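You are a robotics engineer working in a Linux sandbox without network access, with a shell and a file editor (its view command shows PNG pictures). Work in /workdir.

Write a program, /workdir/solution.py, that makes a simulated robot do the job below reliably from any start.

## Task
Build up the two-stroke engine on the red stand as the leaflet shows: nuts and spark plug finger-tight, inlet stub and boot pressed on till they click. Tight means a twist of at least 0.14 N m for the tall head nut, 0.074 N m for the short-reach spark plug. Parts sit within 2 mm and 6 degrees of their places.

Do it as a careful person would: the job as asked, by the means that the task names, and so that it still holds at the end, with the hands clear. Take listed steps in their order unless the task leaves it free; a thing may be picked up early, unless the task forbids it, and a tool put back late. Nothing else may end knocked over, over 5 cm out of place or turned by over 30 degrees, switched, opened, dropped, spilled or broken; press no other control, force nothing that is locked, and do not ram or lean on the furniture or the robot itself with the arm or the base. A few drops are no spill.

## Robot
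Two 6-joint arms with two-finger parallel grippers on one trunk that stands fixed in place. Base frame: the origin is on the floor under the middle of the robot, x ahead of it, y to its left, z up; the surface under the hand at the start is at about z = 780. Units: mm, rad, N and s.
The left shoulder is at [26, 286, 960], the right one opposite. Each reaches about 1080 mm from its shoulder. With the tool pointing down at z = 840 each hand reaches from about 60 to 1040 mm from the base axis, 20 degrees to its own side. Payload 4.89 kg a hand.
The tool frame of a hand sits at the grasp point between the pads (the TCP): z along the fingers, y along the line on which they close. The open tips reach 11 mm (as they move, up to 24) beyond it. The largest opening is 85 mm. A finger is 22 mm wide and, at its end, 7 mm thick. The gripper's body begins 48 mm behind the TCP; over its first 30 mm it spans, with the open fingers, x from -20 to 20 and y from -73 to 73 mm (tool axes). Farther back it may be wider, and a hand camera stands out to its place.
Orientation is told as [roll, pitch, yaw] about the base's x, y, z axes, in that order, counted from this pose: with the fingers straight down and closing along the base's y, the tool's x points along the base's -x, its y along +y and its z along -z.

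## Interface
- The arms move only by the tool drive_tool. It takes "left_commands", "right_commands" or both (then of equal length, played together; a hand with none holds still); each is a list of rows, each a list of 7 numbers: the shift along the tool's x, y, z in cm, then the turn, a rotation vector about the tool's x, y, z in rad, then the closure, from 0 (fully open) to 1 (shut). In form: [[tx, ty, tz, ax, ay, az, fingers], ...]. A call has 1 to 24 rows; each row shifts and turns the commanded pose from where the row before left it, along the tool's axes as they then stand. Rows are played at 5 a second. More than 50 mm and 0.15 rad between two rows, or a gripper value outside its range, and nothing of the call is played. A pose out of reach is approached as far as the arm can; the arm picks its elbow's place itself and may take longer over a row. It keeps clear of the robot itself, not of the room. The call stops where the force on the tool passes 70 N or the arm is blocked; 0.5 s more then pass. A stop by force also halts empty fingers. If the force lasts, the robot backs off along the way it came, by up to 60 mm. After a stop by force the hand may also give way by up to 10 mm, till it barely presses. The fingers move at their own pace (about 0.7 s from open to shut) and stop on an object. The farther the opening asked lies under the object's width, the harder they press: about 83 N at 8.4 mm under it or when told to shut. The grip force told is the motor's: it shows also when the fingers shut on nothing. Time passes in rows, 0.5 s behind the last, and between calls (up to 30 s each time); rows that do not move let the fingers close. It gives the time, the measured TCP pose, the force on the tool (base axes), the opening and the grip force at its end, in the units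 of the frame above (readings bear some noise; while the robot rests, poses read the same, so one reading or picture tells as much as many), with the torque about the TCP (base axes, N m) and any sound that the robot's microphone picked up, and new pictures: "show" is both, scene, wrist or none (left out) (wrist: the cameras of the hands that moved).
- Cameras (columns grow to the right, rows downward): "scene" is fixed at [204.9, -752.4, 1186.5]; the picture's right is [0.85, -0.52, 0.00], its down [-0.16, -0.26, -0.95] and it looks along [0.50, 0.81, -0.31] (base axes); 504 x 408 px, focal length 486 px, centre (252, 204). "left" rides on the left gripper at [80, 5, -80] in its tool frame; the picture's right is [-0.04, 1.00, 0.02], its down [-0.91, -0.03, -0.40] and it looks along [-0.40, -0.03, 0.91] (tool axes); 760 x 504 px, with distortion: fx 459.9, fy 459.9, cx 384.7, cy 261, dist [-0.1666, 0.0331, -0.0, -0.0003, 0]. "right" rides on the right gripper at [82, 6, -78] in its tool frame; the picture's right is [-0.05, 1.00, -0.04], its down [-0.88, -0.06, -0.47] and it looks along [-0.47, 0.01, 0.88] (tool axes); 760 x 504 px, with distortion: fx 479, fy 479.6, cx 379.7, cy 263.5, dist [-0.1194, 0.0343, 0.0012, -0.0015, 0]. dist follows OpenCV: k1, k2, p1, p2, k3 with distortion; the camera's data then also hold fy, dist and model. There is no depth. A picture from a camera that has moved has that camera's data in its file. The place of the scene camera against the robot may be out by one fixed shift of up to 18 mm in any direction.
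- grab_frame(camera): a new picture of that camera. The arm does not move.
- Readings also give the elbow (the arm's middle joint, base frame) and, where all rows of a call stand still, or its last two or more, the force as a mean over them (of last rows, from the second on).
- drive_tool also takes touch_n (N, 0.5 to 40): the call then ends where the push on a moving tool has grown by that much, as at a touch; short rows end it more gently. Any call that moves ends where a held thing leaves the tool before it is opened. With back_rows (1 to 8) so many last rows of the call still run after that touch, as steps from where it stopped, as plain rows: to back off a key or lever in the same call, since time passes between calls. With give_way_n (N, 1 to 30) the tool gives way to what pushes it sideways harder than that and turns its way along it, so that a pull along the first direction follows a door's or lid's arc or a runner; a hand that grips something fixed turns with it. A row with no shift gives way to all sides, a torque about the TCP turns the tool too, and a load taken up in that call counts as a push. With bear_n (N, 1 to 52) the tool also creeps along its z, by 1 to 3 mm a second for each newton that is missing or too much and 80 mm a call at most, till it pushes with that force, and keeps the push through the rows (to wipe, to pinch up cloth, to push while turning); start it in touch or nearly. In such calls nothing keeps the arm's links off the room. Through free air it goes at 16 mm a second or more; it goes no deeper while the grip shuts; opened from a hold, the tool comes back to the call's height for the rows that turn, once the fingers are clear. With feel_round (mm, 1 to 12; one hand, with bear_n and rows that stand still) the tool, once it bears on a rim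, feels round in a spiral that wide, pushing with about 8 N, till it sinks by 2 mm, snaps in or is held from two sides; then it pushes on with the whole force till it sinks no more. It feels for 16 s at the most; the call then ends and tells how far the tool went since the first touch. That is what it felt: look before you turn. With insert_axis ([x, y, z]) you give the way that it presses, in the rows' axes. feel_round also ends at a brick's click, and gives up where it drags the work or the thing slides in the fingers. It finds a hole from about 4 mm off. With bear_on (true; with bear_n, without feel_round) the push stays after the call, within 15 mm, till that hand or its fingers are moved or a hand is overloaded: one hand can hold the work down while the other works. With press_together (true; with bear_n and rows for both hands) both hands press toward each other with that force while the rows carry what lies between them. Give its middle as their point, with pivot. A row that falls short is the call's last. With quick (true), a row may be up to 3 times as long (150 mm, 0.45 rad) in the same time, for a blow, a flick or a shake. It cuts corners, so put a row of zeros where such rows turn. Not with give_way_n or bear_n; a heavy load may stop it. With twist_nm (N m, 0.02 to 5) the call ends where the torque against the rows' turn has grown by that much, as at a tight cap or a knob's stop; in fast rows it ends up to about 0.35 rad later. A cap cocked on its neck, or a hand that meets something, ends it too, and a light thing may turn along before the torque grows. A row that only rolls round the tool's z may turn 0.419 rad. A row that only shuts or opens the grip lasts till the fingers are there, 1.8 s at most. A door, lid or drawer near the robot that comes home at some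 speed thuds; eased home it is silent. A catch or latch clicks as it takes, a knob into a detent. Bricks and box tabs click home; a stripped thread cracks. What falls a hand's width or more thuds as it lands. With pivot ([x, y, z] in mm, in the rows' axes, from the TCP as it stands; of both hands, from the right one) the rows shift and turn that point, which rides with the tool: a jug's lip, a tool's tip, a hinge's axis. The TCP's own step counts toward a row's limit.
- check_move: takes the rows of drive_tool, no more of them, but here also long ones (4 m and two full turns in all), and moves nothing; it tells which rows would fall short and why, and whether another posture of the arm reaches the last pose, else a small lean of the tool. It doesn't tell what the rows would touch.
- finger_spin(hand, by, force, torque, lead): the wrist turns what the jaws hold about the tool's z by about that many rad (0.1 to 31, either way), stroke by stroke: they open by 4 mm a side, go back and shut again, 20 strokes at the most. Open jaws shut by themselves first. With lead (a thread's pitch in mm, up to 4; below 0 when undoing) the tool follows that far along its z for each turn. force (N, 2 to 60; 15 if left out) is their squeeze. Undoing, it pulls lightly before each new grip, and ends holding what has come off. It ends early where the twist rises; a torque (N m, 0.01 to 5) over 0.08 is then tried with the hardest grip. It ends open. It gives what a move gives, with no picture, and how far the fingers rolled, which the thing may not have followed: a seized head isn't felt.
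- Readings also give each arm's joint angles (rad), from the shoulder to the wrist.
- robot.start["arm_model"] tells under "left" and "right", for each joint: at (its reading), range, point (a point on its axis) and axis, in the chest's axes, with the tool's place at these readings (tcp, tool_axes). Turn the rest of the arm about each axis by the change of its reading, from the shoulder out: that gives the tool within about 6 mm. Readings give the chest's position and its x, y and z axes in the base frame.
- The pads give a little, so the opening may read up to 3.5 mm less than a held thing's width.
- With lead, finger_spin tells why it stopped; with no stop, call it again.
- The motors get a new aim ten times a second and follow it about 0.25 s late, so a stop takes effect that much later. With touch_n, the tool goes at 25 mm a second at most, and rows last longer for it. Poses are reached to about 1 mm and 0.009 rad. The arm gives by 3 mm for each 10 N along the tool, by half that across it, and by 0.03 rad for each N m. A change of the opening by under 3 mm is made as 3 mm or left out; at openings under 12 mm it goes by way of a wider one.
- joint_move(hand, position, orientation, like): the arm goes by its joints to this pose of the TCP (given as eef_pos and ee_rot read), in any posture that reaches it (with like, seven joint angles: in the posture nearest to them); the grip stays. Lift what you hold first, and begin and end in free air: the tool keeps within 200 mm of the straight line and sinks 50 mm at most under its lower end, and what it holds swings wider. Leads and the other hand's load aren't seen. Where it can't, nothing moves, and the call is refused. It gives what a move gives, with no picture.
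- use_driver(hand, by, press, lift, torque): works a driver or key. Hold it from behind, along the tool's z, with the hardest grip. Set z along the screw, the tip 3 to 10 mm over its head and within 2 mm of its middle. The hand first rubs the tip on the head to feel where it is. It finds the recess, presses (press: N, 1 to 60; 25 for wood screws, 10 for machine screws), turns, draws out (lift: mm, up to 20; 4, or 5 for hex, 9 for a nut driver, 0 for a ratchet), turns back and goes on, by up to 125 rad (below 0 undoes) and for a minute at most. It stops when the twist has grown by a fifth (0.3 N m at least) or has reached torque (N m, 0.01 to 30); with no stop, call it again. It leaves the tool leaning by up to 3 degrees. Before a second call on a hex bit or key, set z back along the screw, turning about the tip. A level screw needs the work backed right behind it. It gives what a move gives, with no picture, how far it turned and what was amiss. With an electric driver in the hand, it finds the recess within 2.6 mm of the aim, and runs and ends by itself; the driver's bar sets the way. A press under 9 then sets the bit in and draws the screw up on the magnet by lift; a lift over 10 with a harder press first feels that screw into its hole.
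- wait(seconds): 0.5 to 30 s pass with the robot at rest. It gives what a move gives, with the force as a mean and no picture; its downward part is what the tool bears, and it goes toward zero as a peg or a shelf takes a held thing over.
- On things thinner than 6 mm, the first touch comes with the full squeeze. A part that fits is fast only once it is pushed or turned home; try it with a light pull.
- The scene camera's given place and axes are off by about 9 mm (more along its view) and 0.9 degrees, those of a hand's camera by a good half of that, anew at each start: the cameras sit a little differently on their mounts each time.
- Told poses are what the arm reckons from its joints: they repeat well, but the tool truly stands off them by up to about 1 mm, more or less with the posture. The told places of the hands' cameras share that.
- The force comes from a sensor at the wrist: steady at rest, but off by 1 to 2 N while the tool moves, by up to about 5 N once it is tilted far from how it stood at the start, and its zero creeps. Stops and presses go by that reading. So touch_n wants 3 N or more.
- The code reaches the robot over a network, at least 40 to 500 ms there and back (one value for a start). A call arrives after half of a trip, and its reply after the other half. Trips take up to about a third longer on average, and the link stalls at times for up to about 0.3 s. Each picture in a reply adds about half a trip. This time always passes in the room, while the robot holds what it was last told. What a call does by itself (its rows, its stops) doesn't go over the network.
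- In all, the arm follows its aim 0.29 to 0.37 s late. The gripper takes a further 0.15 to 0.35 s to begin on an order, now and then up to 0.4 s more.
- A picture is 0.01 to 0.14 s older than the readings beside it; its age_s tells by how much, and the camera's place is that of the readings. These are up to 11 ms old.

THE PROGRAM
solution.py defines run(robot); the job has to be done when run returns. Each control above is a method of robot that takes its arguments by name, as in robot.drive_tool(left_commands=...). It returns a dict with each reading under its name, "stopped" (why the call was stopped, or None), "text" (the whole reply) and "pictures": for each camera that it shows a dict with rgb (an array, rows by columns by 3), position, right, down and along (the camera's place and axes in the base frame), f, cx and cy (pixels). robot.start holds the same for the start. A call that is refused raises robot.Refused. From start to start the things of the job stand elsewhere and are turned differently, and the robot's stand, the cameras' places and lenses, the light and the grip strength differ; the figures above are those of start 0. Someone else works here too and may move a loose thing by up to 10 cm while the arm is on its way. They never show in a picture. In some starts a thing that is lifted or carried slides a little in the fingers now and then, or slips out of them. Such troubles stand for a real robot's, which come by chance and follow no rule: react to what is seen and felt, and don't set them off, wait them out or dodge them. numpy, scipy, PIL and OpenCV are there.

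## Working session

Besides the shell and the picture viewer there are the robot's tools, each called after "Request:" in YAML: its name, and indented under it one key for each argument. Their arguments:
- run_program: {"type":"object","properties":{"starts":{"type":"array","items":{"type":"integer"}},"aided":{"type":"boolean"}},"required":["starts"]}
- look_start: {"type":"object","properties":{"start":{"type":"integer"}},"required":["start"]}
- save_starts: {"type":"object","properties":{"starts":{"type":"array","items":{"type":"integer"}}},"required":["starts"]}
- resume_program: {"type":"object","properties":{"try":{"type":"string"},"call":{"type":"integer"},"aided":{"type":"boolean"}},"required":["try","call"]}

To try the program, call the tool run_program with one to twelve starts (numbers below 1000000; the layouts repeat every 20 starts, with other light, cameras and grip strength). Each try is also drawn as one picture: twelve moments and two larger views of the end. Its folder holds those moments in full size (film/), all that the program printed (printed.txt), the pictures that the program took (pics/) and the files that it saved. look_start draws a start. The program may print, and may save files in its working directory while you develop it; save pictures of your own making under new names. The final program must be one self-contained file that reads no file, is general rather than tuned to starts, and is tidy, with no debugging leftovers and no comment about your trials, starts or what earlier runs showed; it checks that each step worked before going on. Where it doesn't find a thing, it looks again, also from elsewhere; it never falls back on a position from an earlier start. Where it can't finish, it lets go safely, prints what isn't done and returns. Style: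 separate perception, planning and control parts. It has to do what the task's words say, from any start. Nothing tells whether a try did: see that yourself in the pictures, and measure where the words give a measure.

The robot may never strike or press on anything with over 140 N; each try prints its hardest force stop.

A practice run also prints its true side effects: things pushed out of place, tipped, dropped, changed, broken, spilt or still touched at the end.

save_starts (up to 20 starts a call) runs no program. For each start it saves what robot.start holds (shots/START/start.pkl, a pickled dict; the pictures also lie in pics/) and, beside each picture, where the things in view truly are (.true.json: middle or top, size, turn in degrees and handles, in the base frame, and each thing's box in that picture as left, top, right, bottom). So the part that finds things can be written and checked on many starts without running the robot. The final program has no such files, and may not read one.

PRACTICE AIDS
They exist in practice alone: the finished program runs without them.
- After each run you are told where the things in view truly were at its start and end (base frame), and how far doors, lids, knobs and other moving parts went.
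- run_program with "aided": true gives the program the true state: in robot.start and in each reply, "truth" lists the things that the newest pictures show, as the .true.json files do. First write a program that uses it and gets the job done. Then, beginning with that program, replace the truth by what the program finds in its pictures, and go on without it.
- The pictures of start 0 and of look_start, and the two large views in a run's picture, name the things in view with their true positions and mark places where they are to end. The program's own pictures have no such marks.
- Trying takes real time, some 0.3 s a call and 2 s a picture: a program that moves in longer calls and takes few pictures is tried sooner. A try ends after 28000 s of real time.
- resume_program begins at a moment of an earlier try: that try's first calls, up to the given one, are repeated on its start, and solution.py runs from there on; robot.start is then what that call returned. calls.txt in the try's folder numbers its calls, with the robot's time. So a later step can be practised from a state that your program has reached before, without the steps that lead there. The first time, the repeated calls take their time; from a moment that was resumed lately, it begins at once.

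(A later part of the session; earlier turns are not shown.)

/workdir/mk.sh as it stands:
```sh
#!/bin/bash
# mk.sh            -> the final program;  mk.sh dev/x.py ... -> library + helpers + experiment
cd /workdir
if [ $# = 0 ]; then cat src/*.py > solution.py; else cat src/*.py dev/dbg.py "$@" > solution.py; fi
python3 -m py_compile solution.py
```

```bash
cd /workdir && cat dev/dbg.py dev/x2.py dev/who.py dev/x3.py dev/data.py dev/t20.py dev/t21.py dev/two.sh dev/all.sh dev/t7.py dev/why.py dev/sh.py dev/at.py dev/odd.sh dev/st.sh dev/ed.py; ls runs
```

```text
# ---- development helpers
import pickle, time
np.set_printoptions(precision=2,suppress=True,linewidth=200)
LOG=[]; STATE={}
def T3(p): return (p.p,p.R,p.scale)
def ps(p): return '%s y%.1f t%.1f'%(p.p,np.degrees(p.yaw),np.degrees(p.tilt))
def wrapf(owner,name,after,before=None):
    g=globals(); f=g[name] if owner is None else getattr(owner,name)
    def w(*a,**k):
        b=before(*a,**k) if before else None
        r=f(*a,**k); after(r,b,*a,**k); return r
    if owner is None: g[name]=w
    else: setattr(owner,name,w)
def mark(views,tag,kind,pose,score=0):
    for v in views: v.log['fits'].append((tag,kind,T3(pose),score))
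def _pic(v,b,a):
    v.log=dict(side=a.side,tool=(a.pose.p,a.pose.R),width=a.width,fits=[],tag='',t=a.reply['time_s'],step=STATE.get('step',-1),truth=STATE.get('truth')); LOG.append(v.log)
wrapf(Arm,'picture',_pic)
def _drive(r,b,a,rows,**k):
    if k or r:
        h=re.search(r'heard:.*',a.reply['text'])
        print('      %.0f %s d%s F%s Tz%.2f w%.1f/%.0f %s %s'%(a.reply['time_s'],','.join('%s%g'%(n[:2],x) for n,x in k.items() if n!='insert_axis'),(a.pose.p-b).round(1),a.reading('force'),a.reading('wrist_torque')[2],a.width,a.squeeze,'STOP' if r and ('changed by' in r or 'grew by' in r) else (r or '').split('): ')[-1][:70],h.group(0) if h else ''))
    elif 'heard:' in a.reply['text']: print('      %.0f'%a.reply['time_s'],re.search(r'heard:.*',a.reply['text']).group(0))
wrapf(Arm,'drive',_drive,lambda a,*x,**k:a.pose.p)
wrapf(Arm,'tighten',lambda r,b,a,*x:print('    tighten',r,a.reply.get('fingers rolled'),a.reply['stopped'] if not r else ''))
wrapf(Arm,'grip_lightly',lambda r,b,a,w:print('    light w %.1f asked %.1f reads %.1f f %.1f'%(w,a.asked_width,a.width,a.squeeze)))
wrapf(Arm,'grip',lambda r,b,a,w:STATE.setdefault('gl',[]).append('%.1f:%.1f'%(w,a.squeeze)) if w>66 and a.squeeze>.5 else 0)
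wrapf(Arm,'grip_lightly',lambda *a:print('    levels',*STATE.pop('gl',[])))
wrapf(None,'calibrate',lambda r,b,V:print('  cal',len(V),len(r[0]),'%.2f'%r[1],V[0].mount.error.p,turn_vector(V[0].mount.error.R)*1000))
wrapf(None,'measure_engine',lambda r,b,g,V,x:print('  engine %.2f'%r.score,ps(r.pose),'s %.4f'%r.pose.scale))
def _search(r,b,s,w,c,re_,V,*x):
    print('  search',' '.join('%s%.0f'%(t.kind.name[:2],t.score*100) for t in r))
    for t in r: mark(V,'search',t.kind.name,t.pose,t.score)
wrapf(Bench,'search',_search)
def _again(r,b,t,v,c): print('    again #%d %.2f'%(len(LOG)-1,r.score),r.middle-t.middle,'%.0f deg'%np.degrees(norm(turn_vector(r.pose.R@t.pose.R.T)))); mark([v],'again',t.kind.name,r.pose,r.score)
wrapf(None,'look_again',_again)
def _fing(r,b,k,h,tool,u,v,*x):
    a=STATE['f'].arm; print('    hand #%d %.2f'%(len(LOG)-1,r.score),r.middle-h(k.middle),np.degrees(turn_vector(r.pose.R@h.R.T)).round(1),'w%.1f/%.0f'%(a.width,a.squeeze)); mark([v],'hand',k.name,tool@r.pose,r.score)
wrapf(None,'in_fingers',_fing)
def _foll(r,b,s,V,about,*x,**k): print('    follow %.2f'%r,s.engine(b.inverse()(about))-about,'%.2f'%np.degrees(s.engine.yaw-b.yaw)); mark(V,'follow','engine',s.engine)
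wrapf(Bench,'follow_engine',_foll,lambda s,*a,**k:s.engine)
def _seat(r,b,s,st,V): print('    seat #%d %.2f'%(len(LOG)-1,r.score),ps(s.seat(st).inverse()@r.pose)); mark(V,'seat',st.kind.name,r.pose,r.score)
wrapf(Bench,'on_seat',_seat)
def _choose(t,b,p):
    if t.thing: g=t.grasp.grip; print('    plan %s %s %.1f/%.1f a%.2f h%g p%g s%g%s open %.1f fall %.1f'%('seat' if t.to_seat else 'DETOUR '+t.thing.kind.name,t.thing.middle.round(),t.cost,t.grasp.cost,g.angle,g.height,g.past,g.aside,' E'*g.endwise,t.grasp.opening-t.grasp.width,t.placing.fall))
wrapf(Planner,'choose',_choose)
wrapf(Fitter,'lower',lambda r,b,f,st,home,m,fall,*x:print('    lower aim',b,'left %.1f meets %.1f fall %.1f'%(r,m,fall)),lambda f,st,home,*x:(f.arm.pose.p-home.p)[:2])
wrapf(None,'exhaust_side',lambda r,b,t,V:print('  exhaust',len(V),'%.0f lead %.0f'%(np.degrees(r[0].yaw),r[1]),[x['yaw'] for x in STATE.get('truth') or [] if x['name'][:4]=='finn']))
def dump(f):
    b=f.bench
    return dict(engine=T3(b.engine),fitted=[(STEPS.index(s),T3(p)) for s,p in b.fitted.items()],boards=[(t.kind.name,T3(t.pose)) for t in b.boards.values()],loose=[(t.kind.name,T3(t.pose)) for t in b.loose],side=f.arm.side,mounts={k:T3(a.mount.error) for k,a in f.arms.items()},call=STATE['calls'],model=STATE['model'])
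def save():
    f=STATE['f']; pickle.dump(dict(log=LOG,states=STATE['states'],mounts={k:T3(a.mount.error) for k,a in f.arms.items()}),open('log.pkl','wb'))
def _carry(f,st):
    STATE['step']=k=STEPS.index(st); STATE['states'][k]=dump(f); save()
    print('STEP',k,st.kind.name,'t %.0f call %d real %.0f'%(f.arm.reply['time_s'],STATE['calls'],time.time()-STATE['t0']))
    if k>=globals().get('STOP_AT',99): raise Unfinished('dev stop')
wrapf(None,'carry_out',lambda *a:0,_carry)
wrapf(Fitter,'__init__',lambda r,b,f,robot:STATE.update(f=f))
class Spy:
    def __init__(s,r): s._r=r; s.start=r.start; s.Refused=r.Refused
    def __getattr__(s,n):
        def f(**k):
            STATE['calls']+=1; r=getattr(s._r,n)(**k)
            if n=='grab_frame': STATE['truth']=r.get('truth')
            return r
        return f
_run=run
def run(robot):
    STATE.update(calls=0,states={},t0=time.time())
    R=globals().get('RESUME')
    if R:
        K={k.name:k for k in list(globals().values()) if isinstance(k,Kind)}; P=lambda t:Pose(np.array(t[0]),np.array(t[1]),t[2])
        robot.start['arm_model']=R['model']; robot.start['pictures']={s:robot.grab_frame(camera=s)['pictures'][s] for s in ('left','right')}; STATE['calls']=R['call']+2
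        def survey(f):
            f.bench=b=Bench(P(R['engine'])); b.fitted={STEPS[i]:P(p) for i,p in R['fitted']}; b.boards={K[n]:Thing(K[n],P(p)) for n,p in R['boards']}; b.loose=[Thing(K[n],P(p),.6) for n,p in R['loose']]; f.arm=f.arms[R['side']]
            for k,a in f.arms.items(): a.mount.error=P(R['mounts'][k])
        Scout.survey=survey
        co=carry_out; globals()['carry_out']=lambda f,st:st in f.bench.fitted or co(f,st)
    STATE['model']=robot.start['arm_model']
    try: _run(Spy(robot))
    finally: save(); print(' '*1500+'\nEND real %.0f step %s'%(time.time()-STATE['t0'],STATE.get('step')))
STOP_AT=99
WHO={(543, 142, 1170): 3, (541, 148, 1105): 1009, (545, 130, 1141): 500012, (541, 146, 1172): 8, (558, 54, 1087): 5, (555, 78, 1075): 17, (536, 164, 1183): 9, (554, 82, 1104): 2, (462, 108, 1181): 11, (542, 144, 1170): 13, (543, 139, 1112): 6, (559, 45, 1091): 14, (471, 52, 1141): 19, (544, 135, 1160): 29, (540, 149, 1122): 30, (538, 158, 1157): 49, (560, 197, 1083): 7, (537, 161, 1141): 0, (562, 218, 1126): 1010, (471, 58, 1141): 20, (524, 199, 1153): 10, (592, 272, 1161): 18, (535, 166, 1134): 15, (467, 81, 1150): 32, (469, 69, 1155): 12, (452, 143, 1193): 16, (574, 155, 1121): 50, (544, 135, 1126): 4, (541, 148, 1169): 40, (515, 222, 1144): 1}
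def who(robot): return min(WHO.items(),key=lambda kv:norm(np.subtract(kv[0],robot.start["left_eef_pos"])))[1]

def true(n): print('    TRUE',[(t['centre'],t['foot_top_z']) for t in STATE.get('truth') or [] if t['name'].startswith(n) and norm(np.array(t['centre'])-STATE['f'].arm.pose.p)<62])
def pinch(f,thing,lean,force,hold,name):
    a,b,k=f.arm,f.bench,thing.kind
    W=15 if k is WASHER else 76
    G=[Grip(W,lean,0,0,0,0,24 if k is WASHER else 4)]
    def mk(yaw):
        R=tool_axes(yaw,lean); return Grasp(G[0],replace(Pose(UP*3-R@[8*np.sign(lean),0,tip_reach(W*thing.pose.scale)-3.3],R).inverse(),scale=thing.pose.scale),0)
    gs=[g for g in map(mk,np.arange(G[0].sides)*2*np.pi/G[0].sides) if a.linkage.reaches(g.tool_at(thing.pose))]; rel=b.relief(thing.middle,1.,thing)
    g=min(gs,key=lambda g:a.linkage.strain(g.tool_at(thing.pose))+rel.rise(arm_points(a.linkage,g.tool_at(thing.pose),g.width+6),4))
    g.opening=min(85,g.width+6); r=rel.rise(arm_points(a.linkage,g.tool_at(thing.pose),g.width+6),2)
    if r>2.5: return print('   NO ROOM',lean,r)
    for _ in range(3):
        try: tool,depth=f.sight(thing,g); break
        except Moved as e:
            print('  ',e)
            if thing not in b.loose:
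                f.seek(k,[(thing.middle,200)]); t=b.loose.pop(); thing.pose=t.pose; b.loose.append(thing)
    a.grip(g.width+3.5); a.settle(tool.shifted(UP*6))
    a.move(tool.shifted(-UP*3),1.0,touch_n=3)
    if force>3: a.press(force)
    z=a.pose.p[2]; o=[]
    for d in np.arange(0.4,2.5,.5):
        a.grip(g.width-d); o.append('%.1f:%.1f/%.0f'%(d,a.width,a.squeeze))
        if a.squeeze>hold or a.pose.p[2]>z+.8: break
        a.grip(g.width+3.5)
    print('   PINCH',name,'lean',lean,'force',force,'W %.1f z %.1f'%(g.width,a.pose.p[2]-z),a.reading('force'),*o)
    a.rise(8,2.0); print('   LIFT #%d w %.1f f %.1f'%(len(LOG),a.width,a.squeeze)); a.picture(); true(name)
    if a.squeeze>1.5:
        a.rise(100); a.rise(-100); print('   after carry w %.1f f %.1f'%(a.width,a.squeeze))
    a.rise(-6,2.); a.grip(g.width+6); a.rise(20)
_main=_run
def _run(robot):
    if min(norm(np.subtract(k,robot.start["left_eef_pos"])) for k in WHO)>2: return _main(robot)
    try: _exp(robot)
    except Exception as e: print('EXC',repr(e))
def _exp(robot):
    s=who(robot); print('start',s); f=Fitter(robot)
    f.survey_right(); b=f.bench
    if s%20==9:
        t=b.nested(DOWEL); true('holl'); print(b.boards[TRAY].pose.p,b.boards[TRAY].pose.yaw)
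        try: f.fish_out(t)
        except Setback as e: print(e); f.arm.picture(); f.free_hand()
        true('holl'); print(b.boards[TRAY].pose.p,b.boards[TRAY].pose.yaw); return
    k,name,si={0:(WASHER,'head w',8),3:(WASHER,'head w',8),6:(HEAD_GASKET,'copp',6),5:(BASE_GASKET,'gree',4)}[s]
    if k is not WASHER: f.survey_left()
    t=Planner(b,STEPS[si],f.arm.linkage).choose(); f.take(t.thing,t.grasp)
    if k is WASHER: spot=[p for p,c in b.free_spots(t.thing,12) if (p[2]>b.engine.p[2]+4)==(s==0)][0]
    else:
        rel=b.relief(t.thing.middle,2.); P=grid(at_height(t.thing.middle,b.engine.p[2]),220,10); P=P[(rel.heights(P,58)<P[:,2]+.5)&(P[:,0]>t.thing.middle[0]+20)]; spot=P[np.argmin(norm(P-t.thing.middle))]
    f.put_down(resting(k,t.thing.pose.R,b.engine.scale).shifted(spot)); th=b.loose[-1]; th.pose=resting(k,t.thing.pose.R,b.engine.scale).shifted(spot)
    for lean,force,hold in ((-1.0,6,3),(-1.15,6,3),(-1.25,6,3),(-.85,6,3),(-.5,6,3)):
        pinch(f,th,lean,force,hold,name)
import glob,pickle,sys,os,time,json
sys.path.insert(0,'/workdir')
from mont import mont
for f in sorted(glob.glob('/workdir/src/*.py')): exec(compile(open(f).read(),f,'exec'))
KINDS={k.name:k for k in list(globals().values()) if isinstance(k,Kind)}; SHAPES={n:k.shape for n,k in KINDS.items()}
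np.set_printoptions(precision=2,suppress=True,linewidth=170)
def survey(s):
    d=[x for x in glob.glob(f'/workdir/runs/00[567]_start{s}')][0]
    L=pickle.load(open(d+'/log.pkl','rb')); fs=sorted(glob.glob(d+'/pics/*.png'))[3:]
    M={'left':Mount(),'right':Mount()}; out=[]
    for e,f in zip(L['log'],fs):
        assert e['side'] in f
        v=View(dict(e['cam'],rgb=cv2.imread(f)[:,:,::-1]),M[e['side']]); v.tag=e['tag']; v.side=e['side']; v.read=e['read']; v.target=e['target']
        v.tool=Pose(np.array(e['read'][v.side+'_eef_pos']),Rotation.from_euler('xyz',e['read'][v.side+'_ee_rot']).as_matrix()@FINGERS_DOWN)
        if 'mask_hand' in globals(): mask_hand(v,v.tool,85)
        out.append(v)
    cf=f'/workdir/dev/cal/{s}.pkl'
    if os.path.exists(cf):
        for k,(p,R) in pickle.load(open(cf,'rb')).items(): M[k].error=Pose(p,R)
    return out,L['truth']
def scale_of(T):
    nom={'finn':(84,97,79),'gree':(76,76),'cyli':(84,84,24),'reed':(40,46,40),'rubb':(31,31,32)}
    a=np.array([(x,n) for t in T for x,n in zip(t.get('size',()),nom.get(t['name'][:4],()))]); return a[:,0]@a[:,1]/(a[:,1]@a[:,1])
def rect(v,pose,z,x0,x1,y0,y1,k=4,grid=10):
    X,Y=np.meshgrid(np.arange(x0,x1,1/k),np.arange(y1,y0,-1/k))
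    im=sample(v.rgb,v.project(pose(np.dstack([X,Y,X*0+z]))),cv2.INTER_CUBIC,cv2.BORDER_CONSTANT)[:,:,::-1].copy()
    for x in range(-300,300,grid):
        for y in range(-300,300,grid): cv2.circle(im,(int((x-x0)*k),int((y1-y)*k)),2 if x==0 or y==0 else 1,(0,255,0) if x*y else (255,0,0),-1)
    return im
def tpose(T,name,i=0):
    t=[t for t in T if t['name'].startswith(name)][i]
    return Pose(np.array([*t['centre'][:2],t['foot_top_z'][0]]),turn_z(np.radians(t['yaw'])),scale_of(T))
def runview(f,mount):
    return View(dict(json.load(open(f+'.json')),rgb=cv2.imread(f+'.png')[:,:,::-1]),mount)
def overlay(v,items,k=2,half=None,covers=(),centre=None,gain=1):
    im=cv2.resize(v.rgb[:,:,::-1],None,fx=k,fy=k,interpolation=cv2.INTER_CUBIC); allp=[]
    if gain!=1: im=cv2.convertScaleAbs(im,alpha=gain)
    for sh,po in items:
        sh=SHAPES[sh] if isinstance(sh,str) else sh
        _,px,n=visible_edges(sh,po,v,covers); allp.append(v.project(po(sh.edges[:,0].mean(0))))
        if not len(px): continue
        o,c=edge_offsets(v,px,n,2.)
        for p,g in zip(px,c*np.exp(-.5*o*o/.81)): cv2.circle(im,tuple(np.round(((p+.5)*k-.5)*8).astype(int)),7,(0,255,0) if g>.4 else (255,0,255),-1,cv2.LINE_AA,3)
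    if half:
        c=(np.mean(allp,0) if centre is None else v.project(centre))*k
        im=cv2.warpAffine(im,np.array([[1,0,round(half-c[0])],[0,1,round(half-c[1])]],float),(2*half,2*half))
    return im
def label(im,t,y=14):
    im=np.ascontiguousarray(im); cv2.putText(im,str(t),(3,y),0,.45,(0,0,0),3); cv2.putText(im,str(t),(3,y),0,.45,(255,255,255),1); return im
def loadrun(d):
    d=glob.glob(f'/workdir/runs/{d}')[0]
    L=pickle.load(open(d+'/log.pkl','rb')); fs=[f for f in glob.glob(d+'/pics/*.png') if 'scene' not in f and '/000_' not in f]
    fs.sort(key=lambda f:int(os.path.basename(f).split('_')[0]))
    M={'left':Mount(),'right':Mount()}
    for k,t in L['mounts'].items(): M[k].error=Pose(*t)
    def get(i):
        e,f=L['log'][i],fs[i]; assert e['side'] in f
        v=runview(f[:-4],M[e['side']]); v.side=e['side']; v.tool=Pose(*e['tool']); v.width=e['width']; v.e=e; v.file=f; v.i=i
        v.fits=[(t,k,Pose(*p),sc) for t,k,p,sc in e['fits']]
        mask_hand(v,v.tool,v.width); return v
    get.L=L; get.n=len(L['log']); get.dir=d
    return get
def benchof(get,k):
    R=get.L['states'][k]; b=Bench(Pose(*R['engine'])); b.fitted={STEPS[i]:Pose(*p) for i,p in R['fitted']}
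    b.boards={KINDS[n]:Thing(KINDS[n],Pose(*p)) for n,p in R['boards']}; b.loose=[Thing(KINDS[n],Pose(*p),.6) for n,p in R['loose']]; return b
# search for dowels and nuts on recorded surveys: true scores (at the true place) and the best false ones
from data import *
RUNS=['021_start%d'%s for s in (0,1,3,4,5,6,7,8,10)]+['023_start12','023_start17','026_start9']+['026_start%d'%s for s in (111,113,114,115,116,117,118,119,101,107)]
def surveyed(r):
    G=loadrun(r); idx=[i for i,e in enumerate(G.L['log'][:12]) if any(f[0]=='search' for f in e['fits'])]
    V=[G(i) for i in idx]; T={}
    for v in V:
        for t in v.e['truth'] or []:
            if not any(n==t['name'] and norm(np.subtract(c,t['centre']))<7 for n,c in T): T[t['name'],tuple(t['centre'])]=t
    return G,V,list(T.values())
if __name__=='__main__':
  for r in RUNS[int(sys.argv[1])::2]:
    try: G,V,T=surveyed(r); b=benchof(G,0)
    except Exception as e: continue
    b.loose=[t for t in b.loose if t.kind not in (DOWEL,NUT)]; t0=time.time()
    F=b.search({DOWEL:4,NUT:6},b.boards[TRAY].pose.p,210,V); o=[]
    for k,n in ((DOWEL,'holl'),(NUT,'tall')):
        C=[np.array(t['centre']) for t in T if t['name'][:4]==n]; Fk=[f for f in F if f.kind is k]
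        o+=['|']+['%.0f'%(100*max([f.score for f in Fk if norm(f.middle-c)<6]+[0])) for c in C]+['(%.0f)'%(f.score*100) for f in Fk if all(norm(f.middle-c)>=6 for c in C)]
    print(r[9:],*o,'t%.0f'%(time.time()-t0),flush=True)
from t20 import *
ims=[]
for r in sys.argv[1:]:
    G,V,T=surveyed(r); b=benchof(G,0); b.loose=[t for t in b.loose if t.kind is not DOWEL]
    F=b.search({DOWEL:3},b.boards[TRAY].pose.p,210,V)
    for f in F:
        if f.score<.53:
            for v in V[1:4]: ims.append(label(overlay(v,[(DOWEL.shape,f.pose)],3,70,centre=f.middle),'%s %.2f l%.2f'%(r[9:],f.score,likeness(DOWEL,f.pose,V))))
while len(ims)%9: ims.append(ims[0]*0)
cv2.imwrite('/workdir/v/a.png',np.vstack([np.hstack(ims[i:i+9]) for i in range(0,len(ims),9)]))
#!/bin/bash
export OMP_NUM_THREADS=1 OPENBLAS_NUM_THREADS=1; cd /workdir/dev
python3 $1 0 > /tmp/a 2>&1 &  python3 $1 1 > /tmp/b 2>&1; wait; cat /tmp/a /tmp/b
#!/bin/bash
export OMP_NUM_THREADS=1 OPENBLAS_NUM_THREADS=1; cd /workdir/dev
python3 $1 0 1 2 3 4 5 6 7 8 9 > /tmp/a 2>&1 &  python3 $1 10 11 12 13 14 15 16 17 18 19 > /tmp/b 2>&1; wait; cat /tmp/a /tmp/b
from data import *
MODEL=pickle.load(open('cal/model.pkl','rb'))
N={'reed':REED,'gree':BASE_GASKET,'finn':BARREL,'copp':HEAD_GASKET,'cyli':HEAD,'holl':DOWEL,'head':WASHER,'rubb':STUB,'tall':NUT}
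LK={k:Linkage(MODEL[k],np.array([0,0,960.])) for k in MODEL}
for s in map(int,sys.argv[1:]):
    V,T=survey(s); t0=time.time(); E,Y=[Pose(*x) for x in pickle.load(open(f'cal/w{s}.pkl','rb'))]
    b=Bench(E); B=[v for v in V if v.side=='right' and v.tag=='board']
    if os.environ.get('FIND'):
        b.boards[TRAY]=b.find_tray(E.p+[-40,-265,0],B[:1]+B[3:4]); b.boards[TRAY]=refine(TRAY,b.boards[TRAY].pose,B,rise=0,tilt=0)
        b.loose=b.search({REED:1,STUB:1,DOWEL:2,WASHER:4,NUT:4,PLUG:1,BOOT:1},b.boards[TRAY].pose.p,210,B)
        b.loose+=b.search({BASE_GASKET:1,HEAD_GASKET:1,BARREL:1,HEAD:1},E.p+[-30,260,9],(240,170),[v for v in V if v.side=='left' and v.tag=='board'])
        F=b.loose+[b.boards[TRAY]]
        pickle.dump([(f.kind.name,f.pose.p,f.pose.R,f.pose.scale,f.score) for f in F],open(f'cal/f{s}.pkl','wb'))
        o=[]
        for k in [TRAY,REED,STUB,DOWEL,WASHER,NUT,PLUG,BOOT,BASE_GASKET,HEAD_GASKET,BARREL,HEAD]:
            o.append(k.name[:2].upper())
            for f in F:
                if f.kind is k:
                    d=min([norm(np.array(t['centre'])-f.middle) for t in T if N.get(t['name'][:4]) is k]+[999])
                    o.append('%.0f'%(f.score*100)+('' if d<8 or d==999 else '?'))
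        print(s,' '.join(o),'t %.0f'%(time.time()-t0),flush=True); continue
    F=[Thing(KINDS[n],Pose(p,R,k),c) for n,p,R,k,c in pickle.load(open(f'cal/f{s}.pkl','rb'))]
    b.boards[TRAY]=F.pop(); b.loose=F; b.place_rack(); o=[]
    for st in STEPS:
        lk=LK['left' if st.kind.radius>40 else 'right']
        for k in range(4):
            t=Planner(b,st,lk).choose()
            if t.to_seat: break
            t.thing.pose=t.placing.part; g=t.grasp.grip; o.append('(%s %.1f/%.1f a%.1f%s)'%(t.thing.kind.name[:2],t.cost,t.grasp.cost,g.angle,'E'*g.endwise))
        if st.kind in PRESSES and not Planner(b,st,lk).pressing(): o.append("nopress:"+st.kind.name[:6])
        b.fitted[st]=Pose(np.array(st.seat,float))
        if t.thing: b.loose.remove(t.thing); g=t.grasp
        if t.cost>3 or (st.kind.radius>40 and g.grip.angle): o.append(st.kind.name[:6]+('[%.1f/%.1f f%.0f a%.2f]'%(t.cost,g.cost,t.placing.fall,g.grip.angle) if t.thing else '[NONE]'))
    print(s,' '.join(o),'t %.0f'%(time.time()-t0),flush=True)
# why.py RUN step: what the planner makes of the state before a step
from data import *
G=loadrun(sys.argv[1]); k=int(sys.argv[2]); b=benchof(G,k); st=STEPS[k]
lk=Linkage(G.L['states'][k]['model']['right' if st.kind in SMALL_PARTS else 'left'],np.array([0,0,960.]))
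if not any(t.kind is st.kind for t in b.loose): b.loose+=[Thing(st.kind,Pose(*p)) for t,n,p,s in G.L['log'][-1]['fits'] if t=='search']
P=Planner(b,st,lk)
for t in b.loose:
    if t.kind is st.kind:
        print(t.middle,'tray',b.boards[TRAY].pose.inverse()(t.middle),'tilt %.0f'%np.degrees(t.pose.tilt),'R2',t.pose.R[2],'near',[(o.kind.name,round(norm(o.middle-t.middle))) for o in b.loose if 0<norm(o.middle-t.middle)<70])
        rel=b.relief(t.middle,.5,t); gs=P.grasps(t); rm=[g for g in (with_room(g,t,lk,rel) for g in gs) if g]
        print(' grasps',len(gs),'room',len(rm),[round(g.cost,1) for g in by_cost(rm)[:4]],'placings',sum(bool(P.placing(g)) for g in by_cost(rm)[:30]))
print(P.choose().cost)
# sh.py RUN i j k ... [half=130 k=2 cols=5 raw=1 full=1]: crops of logged pictures with the fits drawn -> v/a.png
from data import *
o=dict(half=130,k=2,cols=5,raw=0,full=0,gain=1); ims=[]
for a in sys.argv[1:]:
    if '=' in a: o[a.split('=')[0]]=eval(a.split('=')[1])
for a in sys.argv[1:]:
    if '=' in a: continue
    if 'start' in a: G=loadrun(a); nm=a.split('start')[1]; continue
    v=G(int(a)); it=[(k,p) for t,k,p,s in v.fits if k!='engine']
    c=np.mean([p(KINDS[k].middle) for k,p in it],0) if it else v.pose([0,0,150])
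    im=overlay(v,[] if o['raw'] else it,o['k'],None if o['full'] else o['half'],centre=c,gain=o['gain'])
    ims.append(label(im,'s%s #%s '%(nm,a)+' '.join('%s %.2f'%(t,s) for t,k,p,s in v.fits[:2] if k!='engine')))
while len(ims)%min(o['cols'],len(ims)): ims.append(ims[0]*0)
cv2.imwrite('/workdir/v/a.png',np.vstack([np.hstack(ims[i:i+o['cols']]) for i in range(0,len(ims),o['cols'])]))
# at.py RUN x,y,z i j k ... : raw crops round a point
from data import *
ims=[]
for a in sys.argv[1:]:
    if 'start' in a: G=loadrun(a); nm=a[9:]
    elif ',' in a: c=np.array(eval(a),float)
    else:
        v=G(int(a)); ims.append(label(overlay(v,[(k,p) for t,k,p,s in v.fits if k!='engine'],2,100,centre=c),nm+' #'+a))
while len(ims)%min(6,len(ims)): ims.append(ims[0]*0)
cv2.imwrite('/workdir/v/a.png',np.vstack([np.hstack(ims[i:i+6]) for i in range(0,len(ims),6)]))
#!/bin/bash
# the non-routine lines of runs
for d in /workdir/runs/$1; do echo "== $(basename $d)"; awk '/^STEP/{s=$2} /^  [a-zA-Z]/&&!/^  (engine|cal|search)/||/thud|crack|DETOUR|^Stopped|Error|left the tool|fe[0-9]/{sub(/^ +/,""); print s": "substr($0,1,'${2:-80}')}' $d/printed.txt | uniq -c | head -${3:-30} | sed 's/^ *1 //'; done
#!/bin/bash
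# st.sh RUN step [lines]: the log of one step
awk '/^STEP/{on=($2=='$2')} on' /workdir/runs/$1/printed.txt | sed 's/^ *//; s/  */ /g' | cut -c1-${4:-125} | head -${3:-40}
def sub(f,*pairs):
    p='/workdir/'+f; s=open(p).read()
    for a,b in zip(pairs[::2],pairs[1::2]):
        assert s.count(a)==1,(f,s.count(a),a)
        s=s.replace(a,b)
    open(p,'w').write(s)
def cut(f,a,b,new):
    """replace from the start of a up to (not including) b; b=None: to the end"""
    p='/workdir/'+f; s=open(p).read(); assert s.count(a)==1,(f,s.count(a),a)
    i=s.index(a); j=s.index(b,i+1) if b else len(s)
    open(p,'w').write(s[:i]+new+s[j:])
003_start0
004_start0
005_start0
005_start1
005_start2
005_start3
006_start10
006_start11
006_start12
006_start13
006_start14
006_start15
006_start4
006_start5
006_start6
006_start7
006_start8
006_start9
007_start16
007_start17
007_start18
007_start19
008_start0
009_start0
010_start0
011_start0
012_start0
013_start0
014_start0
015_start0
016_start0
017_start0
018_start0
019_start0
020_start2
020_start3
021_start0
021_start1
021_start10
021_start2
021_start3
021_start4
021_start5
021_start6
021_start7
021_start8
022_start7
023_start12
023_start17
024_start0
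024_start17
024_start6
024_start9
025_start0
025_start6
025_start9
026_start0
026_start101
026_start107
026_start111
026_start113
026_start114
026_start115
026_start116
026_start117
026_start118
026_start119
026_start9
```

```bash
cd /workdir && ./mk.sh dev/x2.py && time dev/two.sh t20.py
```

```text
0 | 68 57 | 53 57 53 56 t13
3 | 71 79 (50) (38) | 53 57 55 55 (32) t12
5 | 66 74 | 50 55 50 47 (34) t12
7 | 58 63 (36) (39) | 51 56 49 48 (30) t12
10 | 69 64 | 54 54 56 48 (29) t13
17 | 62 75 | 54 56 59 54 (27) (28) t11
111 | 68 68 | 51 56 59 58 (31) t12
114 | 51 51 (42) | 46 42 43 39 (29) t11
116 | 61 71 (34) | 46 46 41 39 (31) (28) t12
118 | 60 78 | 59 55 59 57 t11
101 | 73 69 (38) (33) | 54 50 56 45 (35) t11
6 | 65 74 (42) | 62 58 61 62 t13
8 | 77 75 (47) | 51 41 48 47 (33) t13
12 | 70 59 | 47 46 51 50 t13
113 | 68 71 (40) | 56 64 59 57 t11
115 | 49 43 (40) (35) | 39 40 39 41 (33) t12
117 | 70 76 | 52 59 57 54 t12
119 | 52 63 (42) | 50 56 45 48 t12
107 | 70 71 | 54 60 53 58 (33) t11
real	2m12.009s
user	3m47.204s
sys	0m0.571s
```

```bash
cd /workdir && dev/odd.sh '026_start1??' 110 24
```

```text
== 026_start101
      2 : exhaust 1 -85 lead 9 [-86.0]
: exhaust 2 -85 lead 36 [-86.0]
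: exhaust 3 -85 lead 56 [-86.0]
1: 260  d[-2.7  2.5 24.8] F[0.  0.2 0.1] Tz-0.03 w18.7/0 the held thing left the tool; the commanded pose is now 
13: the nut has moved
15: plan DETOUR nut [ 506. -254.  791.] 4.9/2.1 a-2.07 h7 p1 s0 open 8.0 fall 0.0
15: the nut has moved
17: plan DETOUR boot [ 432. -134.  802.] 4.1/1.8 a-1.57 h20 p3 s0 open 8.0 fall 0.0
== 026_start107
      2 : exhaust 0 35 lead -5 [125.0]
: exhaust 1 125 lead -5 [125.0]
: exhaust 2 125 lead -5 [125.0]
: exhaust 3 125 lead 55 [125.0]
12: the nut is gone from its place
14: plan DETOUR nut [585. -89. 800.] 4.7/2.1 a1.57 h10 p1 s0 E open 8.0 fall 0.0
15: plan DETOUR nut [ 730. -270.  800.] 5.0/2.3 a1.57 h10 p1 s7 E open 8.0 fall 0.0
15: stopped in row 3 (right hand): the arm was blocked (forearm on something outside); the commanded pose is now t
15: the fingers missed the nut
15: plan DETOUR nut [ 730. -267.  800.] 5.0/2.4 a1.57 h10 p1.5 s-8 open 8.0 fall 0.0
16: the spark plug has moved
17: 1785  d[ 95.6 231.7 216.9] F[-2.5 -1.7 -1.8] Tz0.03 w14.0/0 the held thing left the tool; the commanded pose i
17: stopped in row 24 (right hand): the held thing left the tool; the commanded pose is now the measured one
17: plan DETOUR boot [713. -54. 795.] 4.5/2.3 a1.57 h22 p2 s0 E open 8.0 fall 0.0
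== 026_start111
      2 : exhaust 1 -81 lead 4 [-81.0]
: exhaust 2 -81 lead 17 [-81.0]
: exhaust 3 -81 lead 55 [-81.0]
0: Stopped: the fingers cannot get at the reed block. Not done: reed block, inlet stub, dowel, dowel, base gasket
== 026_start113
      2 : exhaust 1 103 lead 22 [103.0]
: exhaust 2 103 lead 32 [103.0]
: exhaust 3 103 lead 63 [103.0]
2: 326 be8,fe3.5 d[ 0.  -0.5 -0.1] F[-1.2 -0.1  1.8] Tz0.02 w9.4/53 it sank and bears again, or is held from two 
3: 393 be8,fe3.5 d[0.7 0.  0. ] F[0.5 0.4 0.6] Tz0.04 w9.4/53 it sank and bears again, or is held from two sides;
7: 654 be8,fe3.5 d[-0.8  0.   0.1] F[ 1.   0.1 -3.2] Tz-0.01 w21.2/52 it sank and bears again, or is held from tw
14: plan DETOUR nut [ 493. -287.  779.] 5.3/2.7 a1.57 h10 p1 s0 E open 8.0 fall 0.0
15: plan DETOUR nut [497. -40. 779.] 5.5/2.7 a1.57 h10 p-2.5 s0 E open 8.0 fall 0.0
      2 15: the nut has moved
15: the fingers missed the nut
== 026_start114
      2 : exhaust 1 75 lead 17 [75.0]
: exhaust 2 75 lead 35 [75.0]
: exhaust 3 75 lead 45 [75.0]
12: the nut is gone from its place
14: plan DETOUR nut [ 343. -389.  798.] 5.3/2.1 a2.30 h7 p1 s0 open 8.0 fall 0.2
14: the hand does not get to its place
14: plan DETOUR nut [ 343. -390.  798.] 5.3/2.1 a2.30 h7 p1 s0 open 8.0 fall 0.1
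15: the hand does not get to its place
15: the nut is gone from its place
16: the spark plug has moved
17: plan DETOUR boot [ 523. -344.  807.] 4.1/2.0 a1.57 h22 p2 s0 E open 8.0 fall 0.0
17: the boot has moved
== 026_start115
      2 : exhaust 0 78 lead -5 [78.0]
: exhaust 1 78 lead 12 [78.0]
: exhaust 2 78 lead 20 [78.0]
: exhaust 3 78 lead 35 [78.0]
: exhaust 4 78 lead 35 [78.0]
: exhaust 5 78 lead 35 [78.0]
: exhaust 6 78 lead 61 [78.0]
2: 307 be8,fe3.5 d[-0.7 -0.5 -1.7] F[-0.6  1.9 -0.1] Tz-0.18 w9.5/73 it sank and bears again, or is held from two
3: Stopped: the fingers cannot get at the dowel. Not done: dowel, base gasket, barrel, head gasket, head, washer,
== 026_start116
      2 : exhaust 0 95 lead -5 [95.0]
: exhaust 1 95 lead 4 [95.0]
: exhaust 2 95 lead 4 [95.0]
: exhaust 3 95 lead 24 [95.0]
: exhaust 4 95 lead 29 [95.0]
: exhaust 5 95 lead 29 [95.0]
: exhaust 6 95 lead 49 [95.0]
2: the fingers don't get down to the dowel
3: plan DETOUR dowel [ 763. -192.  800.] 4.6/1.9 a0.00 h9 p3 s7 open 8.0 fall 0.0
3: the dowel is gone from its place
3: plan DETOUR dowel [ 763. -192.  800.] 4.6/1.9 a0.00 h9 p3 s7 open 8.0 fall 0.0
      3 3: the dowel is gone from its place
3: plan DETOUR dowel [ 763. -191.  800.] 4.6/1.9 a0.00 h9 p3 s-7 open 8.0 fall 0.0
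3: 676  d[ 1.3  1.8 85. ] F[-1.2 -0.7 -0.7] Tz-0.13 w8.1/0 the held thing left the tool; the commanded pose is no
12: plan DETOUR nut [ 787. -322.  800.] 16.6/14.0 a1.57 h10 p1.5 s0 open 4.0 fall 0.0
12: the nut has moved
13: plan DETOUR nut [ 707. -135.  799.] 5.1/2.3 a1.57 h10 p1.5 s-8 open 8.0 fall 0.0
14: plan DETOUR nut [ 678. -324.  799.] 4.9/2.2 a1.57 h10 p1 s0 E open 8.0 fall 0.0
14: the nut has moved
== 026_start117
      2 : exhaust 0 47 lead -5 [-133.0]
: exhaust 1 -133 lead 5 [-133.0]
: exhaust 2 -133 lead 23 [-133.0]
: exhaust 3 -133 lead 58 [-133.0]
1: 232  d[ 0.1  0.2 33.1] F[ 0.5  0.  -0.6] Tz0.00 w18.0/0 the held thing left the tool; the commanded pose is no
12: the nut has moved
12: 690 be8,fe3.5 d[-1.4 -0.5 -3.9] F[ 1.7  2.2 -2.8] Tz-0.03 w14.0/25 it sank and bears again, or is held from tw
13: the nut is gone from its place
15: 1188 be8,fe3.5 d[0.1 0.2 0.2] F[ 1.3  0.6 -1.7] Tz0.00 w14.0/29 it sank and bears again, or is held from two s
15: 1190  d[ 0.7  0.3 24.9] F[ 1.7  1.5 -2. ] Tz-0.02 w5.2/0 the held thing left the tool; the commanded pose is n
15: stopped in row 4 (right hand): the held thing left the tool; the commanded pose is now the measured one
== 026_start118
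      2 : exhaust 0 45 lead -5 [135.0]
: exhaust 1 135 lead -5 [135.0]
: exhaust 2 135 lead -5 [135.0]
: exhaust 3 135 lead 11 [135.0]
: exhaust 4 135 lead 20 [135.0]
: exhaust 5 135 lead 20 [135.0]
: exhaust 6 135 lead 29 [135.0]
2: 291 be8,fe3.5 d[  1.8  -1.  -84.1] F[-0.2  0.2 -0.5] Tz-0.02 w9.9/42  
3: Stopped: the fingers cannot get at the dowel. Not done: dowel, base gasket, barrel, head gasket, head, washer,
== 026_start119
      2 : exhaust 1 45 lead 19 [45.0]
: exhaust 2 45 lead 19 [45.0]
: exhaust 3 45 lead 22 [45.0]
: exhaust 4 45 lead 37 [45.0]
: exhaust 5 45 lead 37 [45.0]
: exhaust 6 45 lead 47 [45.0]
0: 215 be8,fe3.5 d[ -1.1   0.1 -23.4] F[ 0.4 -1.2  0.7] Tz-0.02 w21.6/60 it sank and bears again, or is held from
1: the fingers missed the inlet stub
1: 248  d[-0.1 -0.2 19.6] F[-0.1  0.   0. ] Tz-0.01 w28.5/5 the held thing left the tool; the commanded pose is n
1: 285  d[-0.5  0.1 11.5] F[ 0.7 -0.6 -0.5] Tz-0.02 w26.1/13 the held thing left the tool; the commanded pose is 
1: the inlet stub slipped out
1: 322  d[-0.2  0.  -0.4] F[ 0.2 -0.3  0.5] Tz0.03 w26.1/25 the held thing left the tool; the commanded pose is n
1: 324  d[ 0.4 -0.1 25.7] F[ 0.2 -0.1 -0.6] Tz0.00 w24.3/19 the held thing left the tool; the commanded pose is n
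1: the inlet stub slipped out
13: 1099 be8,fe3.5 d[ 0.  -0.4  0.1] F[1.8 1.1 1.9] Tz-0.37 w13.5/43 it sank and bears again, or is held from two 
```

```bash
cd /workdir && grep -h "^STEP\|^END" runs/026_start101/printed.txt; dev/st.sh 026_start101 8 30; dev/st.sh 026_start101 12 50
```

```text
STEP 0 reed block t 170 call 48 real 363
STEP 1 inlet stub t 216 call 72 real 416
STEP 2 dowel t 268 call 102 real 484
STEP 3 dowel t 311 call 121 real 538
STEP 4 base gasket t 358 call 144 real 595
STEP 5 barrel t 452 call 199 real 734
STEP 6 head gasket t 495 call 221 real 810
STEP 7 head t 548 call 247 real 902
STEP 8 washer t 595 call 270 real 979
STEP 9 washer t 634 call 292 real 1072
STEP 10 washer t 673 call 316 real 1198
STEP 11 washer t 706 call 335 real 1296
STEP 12 nut t 741 call 356 real 1398
STEP 13 nut t 922 call 441 real 2315
STEP 14 nut t 1124 call 537 real 3207
STEP 15 nut t 1307 call 626 real 4275
STEP 16 spark plug t 1524 call 726 real 5420
STEP 17 boot t 1665 call 796 real 6143
END real 6376 step 17
STEP 8 washer t 595 call 270 real 979
plan seat [371. -81. 802.] 1.1/0.3 a0.00 h0 p2 s0 open 8.0 fall 6.5
again #63 0.75 [-0.34 0.11 0. ] 0 deg
608 to4 d[-0.2 -0.7 -6.8] F[0.3 0.1 0.5] Tz0.00 w22.4/0 
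hand #64 0.67 [-0.08 0.29 0. ] [ 0. -0. 1.] w13.9/36
hand #65 0.63 [-0.16 0.14 0. ] [ 0. -0. 1.] w13.9/37
follow 0.44 [ 0.08 -0.39 0. ] -0.05
624 to4.5 d[ 0. -0.2 -5.3] F[-0.2 -0.2 1.1] Tz-0.01 w13.9/37 STOP 
lower aim [ 0.5 -0.64] left 7.8 meets 10.9 fall 6.7
hand #66 0.60 [-0.03 0.06 0. ] [ 0. -0. 0.7] w13.9/37
follow 0.51 [ 0.28 -0.77 0. ] -0.30
seat #68 0.65 [ 0.38 0.42 -0.65] y0.0 t0.0
washer: on
STEP 12 nut t 741 call 356 real 1398
plan seat [ 436. -203. 800.] 0.8/0.5 a1.07 h10 p1.5 s0 open 8.0 fall 0.0
again #87 0.52 [-1.98 3.5 0. ] 30 deg
751 to4 d[ 0. -0.5 -16.2] F[-1.7 0. 2.7] Tz0.05 w21.8/0 
hand #88 0.58 [-0.03 0.05 -0.02] [ 1.9 -0. 1.1] w13.3/35
hand #89 0.67 [0.11 0.04 0.07] [-0. 0. -0.] w13.3/35
follow 0.30 [0.07 0.02 0. ] 0.03
765 to4.5 d[-0.5 0.1 -4.2] F[ 0.8 1. -1.6] Tz0.01 w13.3/35 STOP 
767 be8 d[-0.5 -0.7 -1. ] F[ 0. -2.1 8.8] Tz-0.08 w12.9/34 
768 to4.5 d[ 0. 0. -0.1] F[ 0.2 -1.9 10.7] Tz-0.06 w12.9/35 
lower aim [ 0.28 -0.14] left 1.2 meets 4.3 fall 0.4
786 to6 d[ 0.8 0.9 -17.1] F[-0.2 0.2 0.7] Tz0.00 w20.1/0 
796 tw0.12 d[-0.1 0.2 -1. ] F[-2.9 1.7 2.7] Tz0.01 w11.2/25 
810 tw0.12 d[-0.3 0.3 -0.9] F[ 0.4 -0.1 2.3] Tz0.00 w11.2/26 
821 tw0.12 d[-0.1 0.4 -0.8] F[0.2 1.1 0. ] Tz0.01 w11.2/26 
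833 tw0.12 d[-0.2 0.1 -0.7] F[-0.3 0.3 0.1] Tz0.01 w11.2/26 
844 tw0.12 d[-0.4 0.4 -0.9] F[0.3 0.6 2.3] Tz-0.01 w11.2/25 
855 tw0.12 d[ 0. 0.3 -0.8] F[-1.4 -3.5 2.4] Tz0.01 w11.2/26 
870 tw0.12 d[-0.1 -0.1 -1. ] F[-0.4 -0.1 2.9] Tz0.02 w11.2/26 
881 tw0.12 d[-0.6 0.4 -0.4] F[-2.2 1.7 0.1] Tz0.00 w11.2/26 
894 tw0.12 d[-0.8 -0.4 -0.3] F[1. 2.9 0.3] Tz-0.11 w11.2/27 STOP 
tighten True 0.681 
follow 0.50 [-0.56 -0.11 0. ] -0.03
seat #91 0.62 [ 0.4 -0. 0.7] y53.3 t0.2
nut: on
```

```bash
cd /workdir && for s in 101 117 119; do dev/st.sh 026_start$s 1 42 110; done
```

```text
STEP 1 inlet stub t 216 call 72 real 416
plan seat [354. -56. 808.] 0.0/0.0 a0.00 h17 p5 s0 open 8.0 fall 0.0
again #28 0.70 [-0.14 0.37 0. ] 0 deg
227 to4 d[ -0.2 -1.1 -23.9] F[-0.1 0.4 0.4] Tz-0.01 w36.4/0 
hand #29 0.50 [0.1 0.06 0. ] [ 0. -0. 0.] w24.8/9
hand #30 0.63 [-0.06 0.17 -0. ] [ 0. -0. -0.4] w29.2/35
follow 0.63 [-0.23 0.09 0. ] 0.03
240 to4.5 d[-0.2 0.4 -6.1] F[ 0.3 0.3 -0.2] Tz0.00 w29.2/36 STOP 
242 be8 d[ 0.2 0. -6.7] F[-1.8 -1.4 9.6] Tz-0.01 w29.2/35 
243 to4.5 d[ 0. 0. -0.1] F[-0.5 0.7 10.9] Tz-0.01 w29.2/35 
lower aim [ 0.13 -0.31] left -0.4 meets 9.1 fall 0.0
253 to5 d[ 0.4 0.1 -9.1] F[-0.1 -0.3 1.1] Tz0.01 w18.7/0 STOP 
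255 be20 d[ 2.3 -1.7 -5.2] F[ 0.8 -6. 17.5] Tz0.06 w18.7/0 
257 be38 d[ 0.2 0. -0.3] F[-2.3 -9.4 39.2] Tz0.07 w19.0/2 
259 be52 d[-0.1 -0.4 -1.1] F[ -3.7 -12.8 50.8] Tz0.07 w20.1/5 heard: snap
260 d[-2.7 2.5 24.8] F[0. 0.2 0.1] Tz-0.03 w18.7/0 the held thing left the tool; the commanded pose is now the
follow 0.76 [ 0.21 -0.1 0. ] -0.00
seat #32 0.75 [ 0.37 -0.44 0.43] y5.0 t0.7
inlet stub: on
STEP 1 inlet stub t 191 call 68 real 391
plan seat [ 596. -451. 798.] 0.1/0.0 a0.00 h17 p5 s0 open 8.0 fall 0.0
again #28 0.67 [-0.46 -0.16 0. ] 0 deg
202 to4 d[ 0.5 0.4 -23.1] F[ 0.2 -0.7 -0.5] Tz-0.01 w39.2/0 
hand #29 0.48 [-0.19 -0.38 -0. ] [-0. 0. -0.] w27.5/7
hand #30 0.67 [0.12 0.54 0. ] [ 0. 0. -0.] w30.8/17
follow 0.74 [-0.42 -0.29 0. ] -0.03
215 to4.5 d[ 0. 0. -8.8] F[ 0.3 -0.1 -0.3] Tz0.01 w31.5/20 
216 to4.5 d[ 0.2 0. -4.4] F[-0.3 -0.7 1.4] Tz0.00 w31.5/20 
lower aim [0.08 0.34] left -0.8 meets 9.9 fall 0.0
228 to5 d[ -0.2 -0.2 -10.1] F[ 0.7 -0.1 -0.9] Tz0.02 w20.8/0 STOP 
230 be20 d[-0.1 -0.1 -5.2] F[-4.2 -1.4 20.3] Tz0.06 w21.2/2 
231 be38 d[-0.2 -0.1 -1.3] F[-6.9 -2.4 36.9] Tz0.04 w22.0/4 heard: snap
232 d[ 0.1 0.2 33.1] F[ 0.5 0. -0.6] Tz0.00 w18.0/0 the held thing left the tool; the commanded pose is now th
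follow 0.77 [0.41 0.09 0. ] 0.03
seat #32 0.71 [-0. -0.45 0.51] y1.5 t0.7
inlet stub: on
STEP 1 inlet stub t 233 call 85 real 469
plan seat [ 671. -316. 809.] 0.1/0.0 a0.00 h17 p5 s0 open 8.0 fall 0.0
again #31 0.63 [-0.01 0.37 0. ] 0 deg
243 to4 d[ 0.3 -0.1 -21.7] F[-0.1 0.3 0.6] Tz0.01 w38.1/0 
the fingers missed the inlet stub
248 d[-0.1 -0.2 19.6] F[-0.1 0. 0. ] Tz-0.01 w28.5/5 the held thing left the tool; the commanded pose is now t
follow 0.72 [-0.05 0.08 0. ] 0.01
seat #33 0.12 [0.12 0.41 2.54] y-0.0 t0.1
search in75
plan seat [ 672. -317. 809.] 0.5/0.5 a0.00 h24 p5 s0 open 8.0 fall 0.0
again #38 0.64 [0.13 0.31 0. ] 0 deg
283 to4 d[ -1.1 -0.4 -15.6] F[ 0.9 -0.3 0.3] Tz0.01 w37.5/0 
285 d[-0.5 0.1 11.5] F[ 0.7 -0.6 -0.5] Tz-0.02 w26.1/13 the held thing left the tool; the commanded pose is no
the inlet stub slipped out
follow 0.74 [ 0.08 -0.07 0. ] -0.00
seat #40 0.12 [-0.12 0.08 3.6 ] y-0.0 t0.0
search in77
plan seat [ 673. -319. 808.] 0.6/0.5 a0.00 h17 p5 s-6 open 8.0 fall 0.0
again #45 0.63 [0.22 0.21 0. ] 0 deg
320 to4 d[ 0.4 -1.1 -22.4] F[-0.3 -0.1 0.8] Tz0.00 w37.5/0 
322 d[-0.2 0. -0.4] F[ 0.2 -0.3 0.5] Tz0.03 w26.1/25 the held thing left the tool; the commanded pose is now t
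324 d[ 0.4 -0.1 25.7] F[ 0.2 -0.1 -0.6] Tz0.00 w24.3/19 the held thing left the tool; the commanded pose is no
the inlet stub slipped out
follow 0.71 [0.05 0.03 0. ] 0.00
seat #47 0.12 [-0.18 -0.1 4.9 ] y-0.1 t0.1
search in75
plan seat [ 673. -320. 809.] 0.6/0.5 a0.00 h17 p5 s6 open 8.0 fall 0.0
again #52 0.62 [-0.13 0.28 0. ] 0 deg
361 to4 d[ 0. -0.7 -22.9] F[ 0.3 -0.4 0.5] Tz0.00 w38.1/0 
hand #53 0.42 [-0.03 0.1 -0. ] [ 0. 0. -0.] w25.2/15
hand #54 0.53 [0.22 0.27 0. ] [0. 0. 0.1] w30.0/46
follow 0.65 [ 0.05 -0.23 -0. ] -0.03
381 to4.5 d[ 0.2 0.1 -9.1] F[ 0.7 -0.2 0.2] Tz0.00 w30.0/46 
382 to4.5 d[-0.1 -0.1 -2.9] F[0.7 0.1 0.9] Tz0.01 w30.0/46 STOP 
lower aim [-0.49 -0.15] left 0.2 meets 9.5 fall 0.0
396 to5 d[-0.3 -1. -8. ] F[ 0.3 -0.2 0.2] Tz0.00 w20.1/0 STOP 
398 be20 d[ 1.2 -1.5 -7.1] F[ 3.3 -8.1 14.1] Tz0.03 w19.5/0 
400 be38 d[ 0.5 -0.6 -1.7] F[ -1.5 -11.5 38.1] Tz0.07 w20.4/3 heard: snap
follow 0.74 [-0.05 0.46 -0. ] 0.17
seat #56 0.72 [ 0.11 -0.27 -0.19] y-4.1 t0.9
inlet stub: on
```

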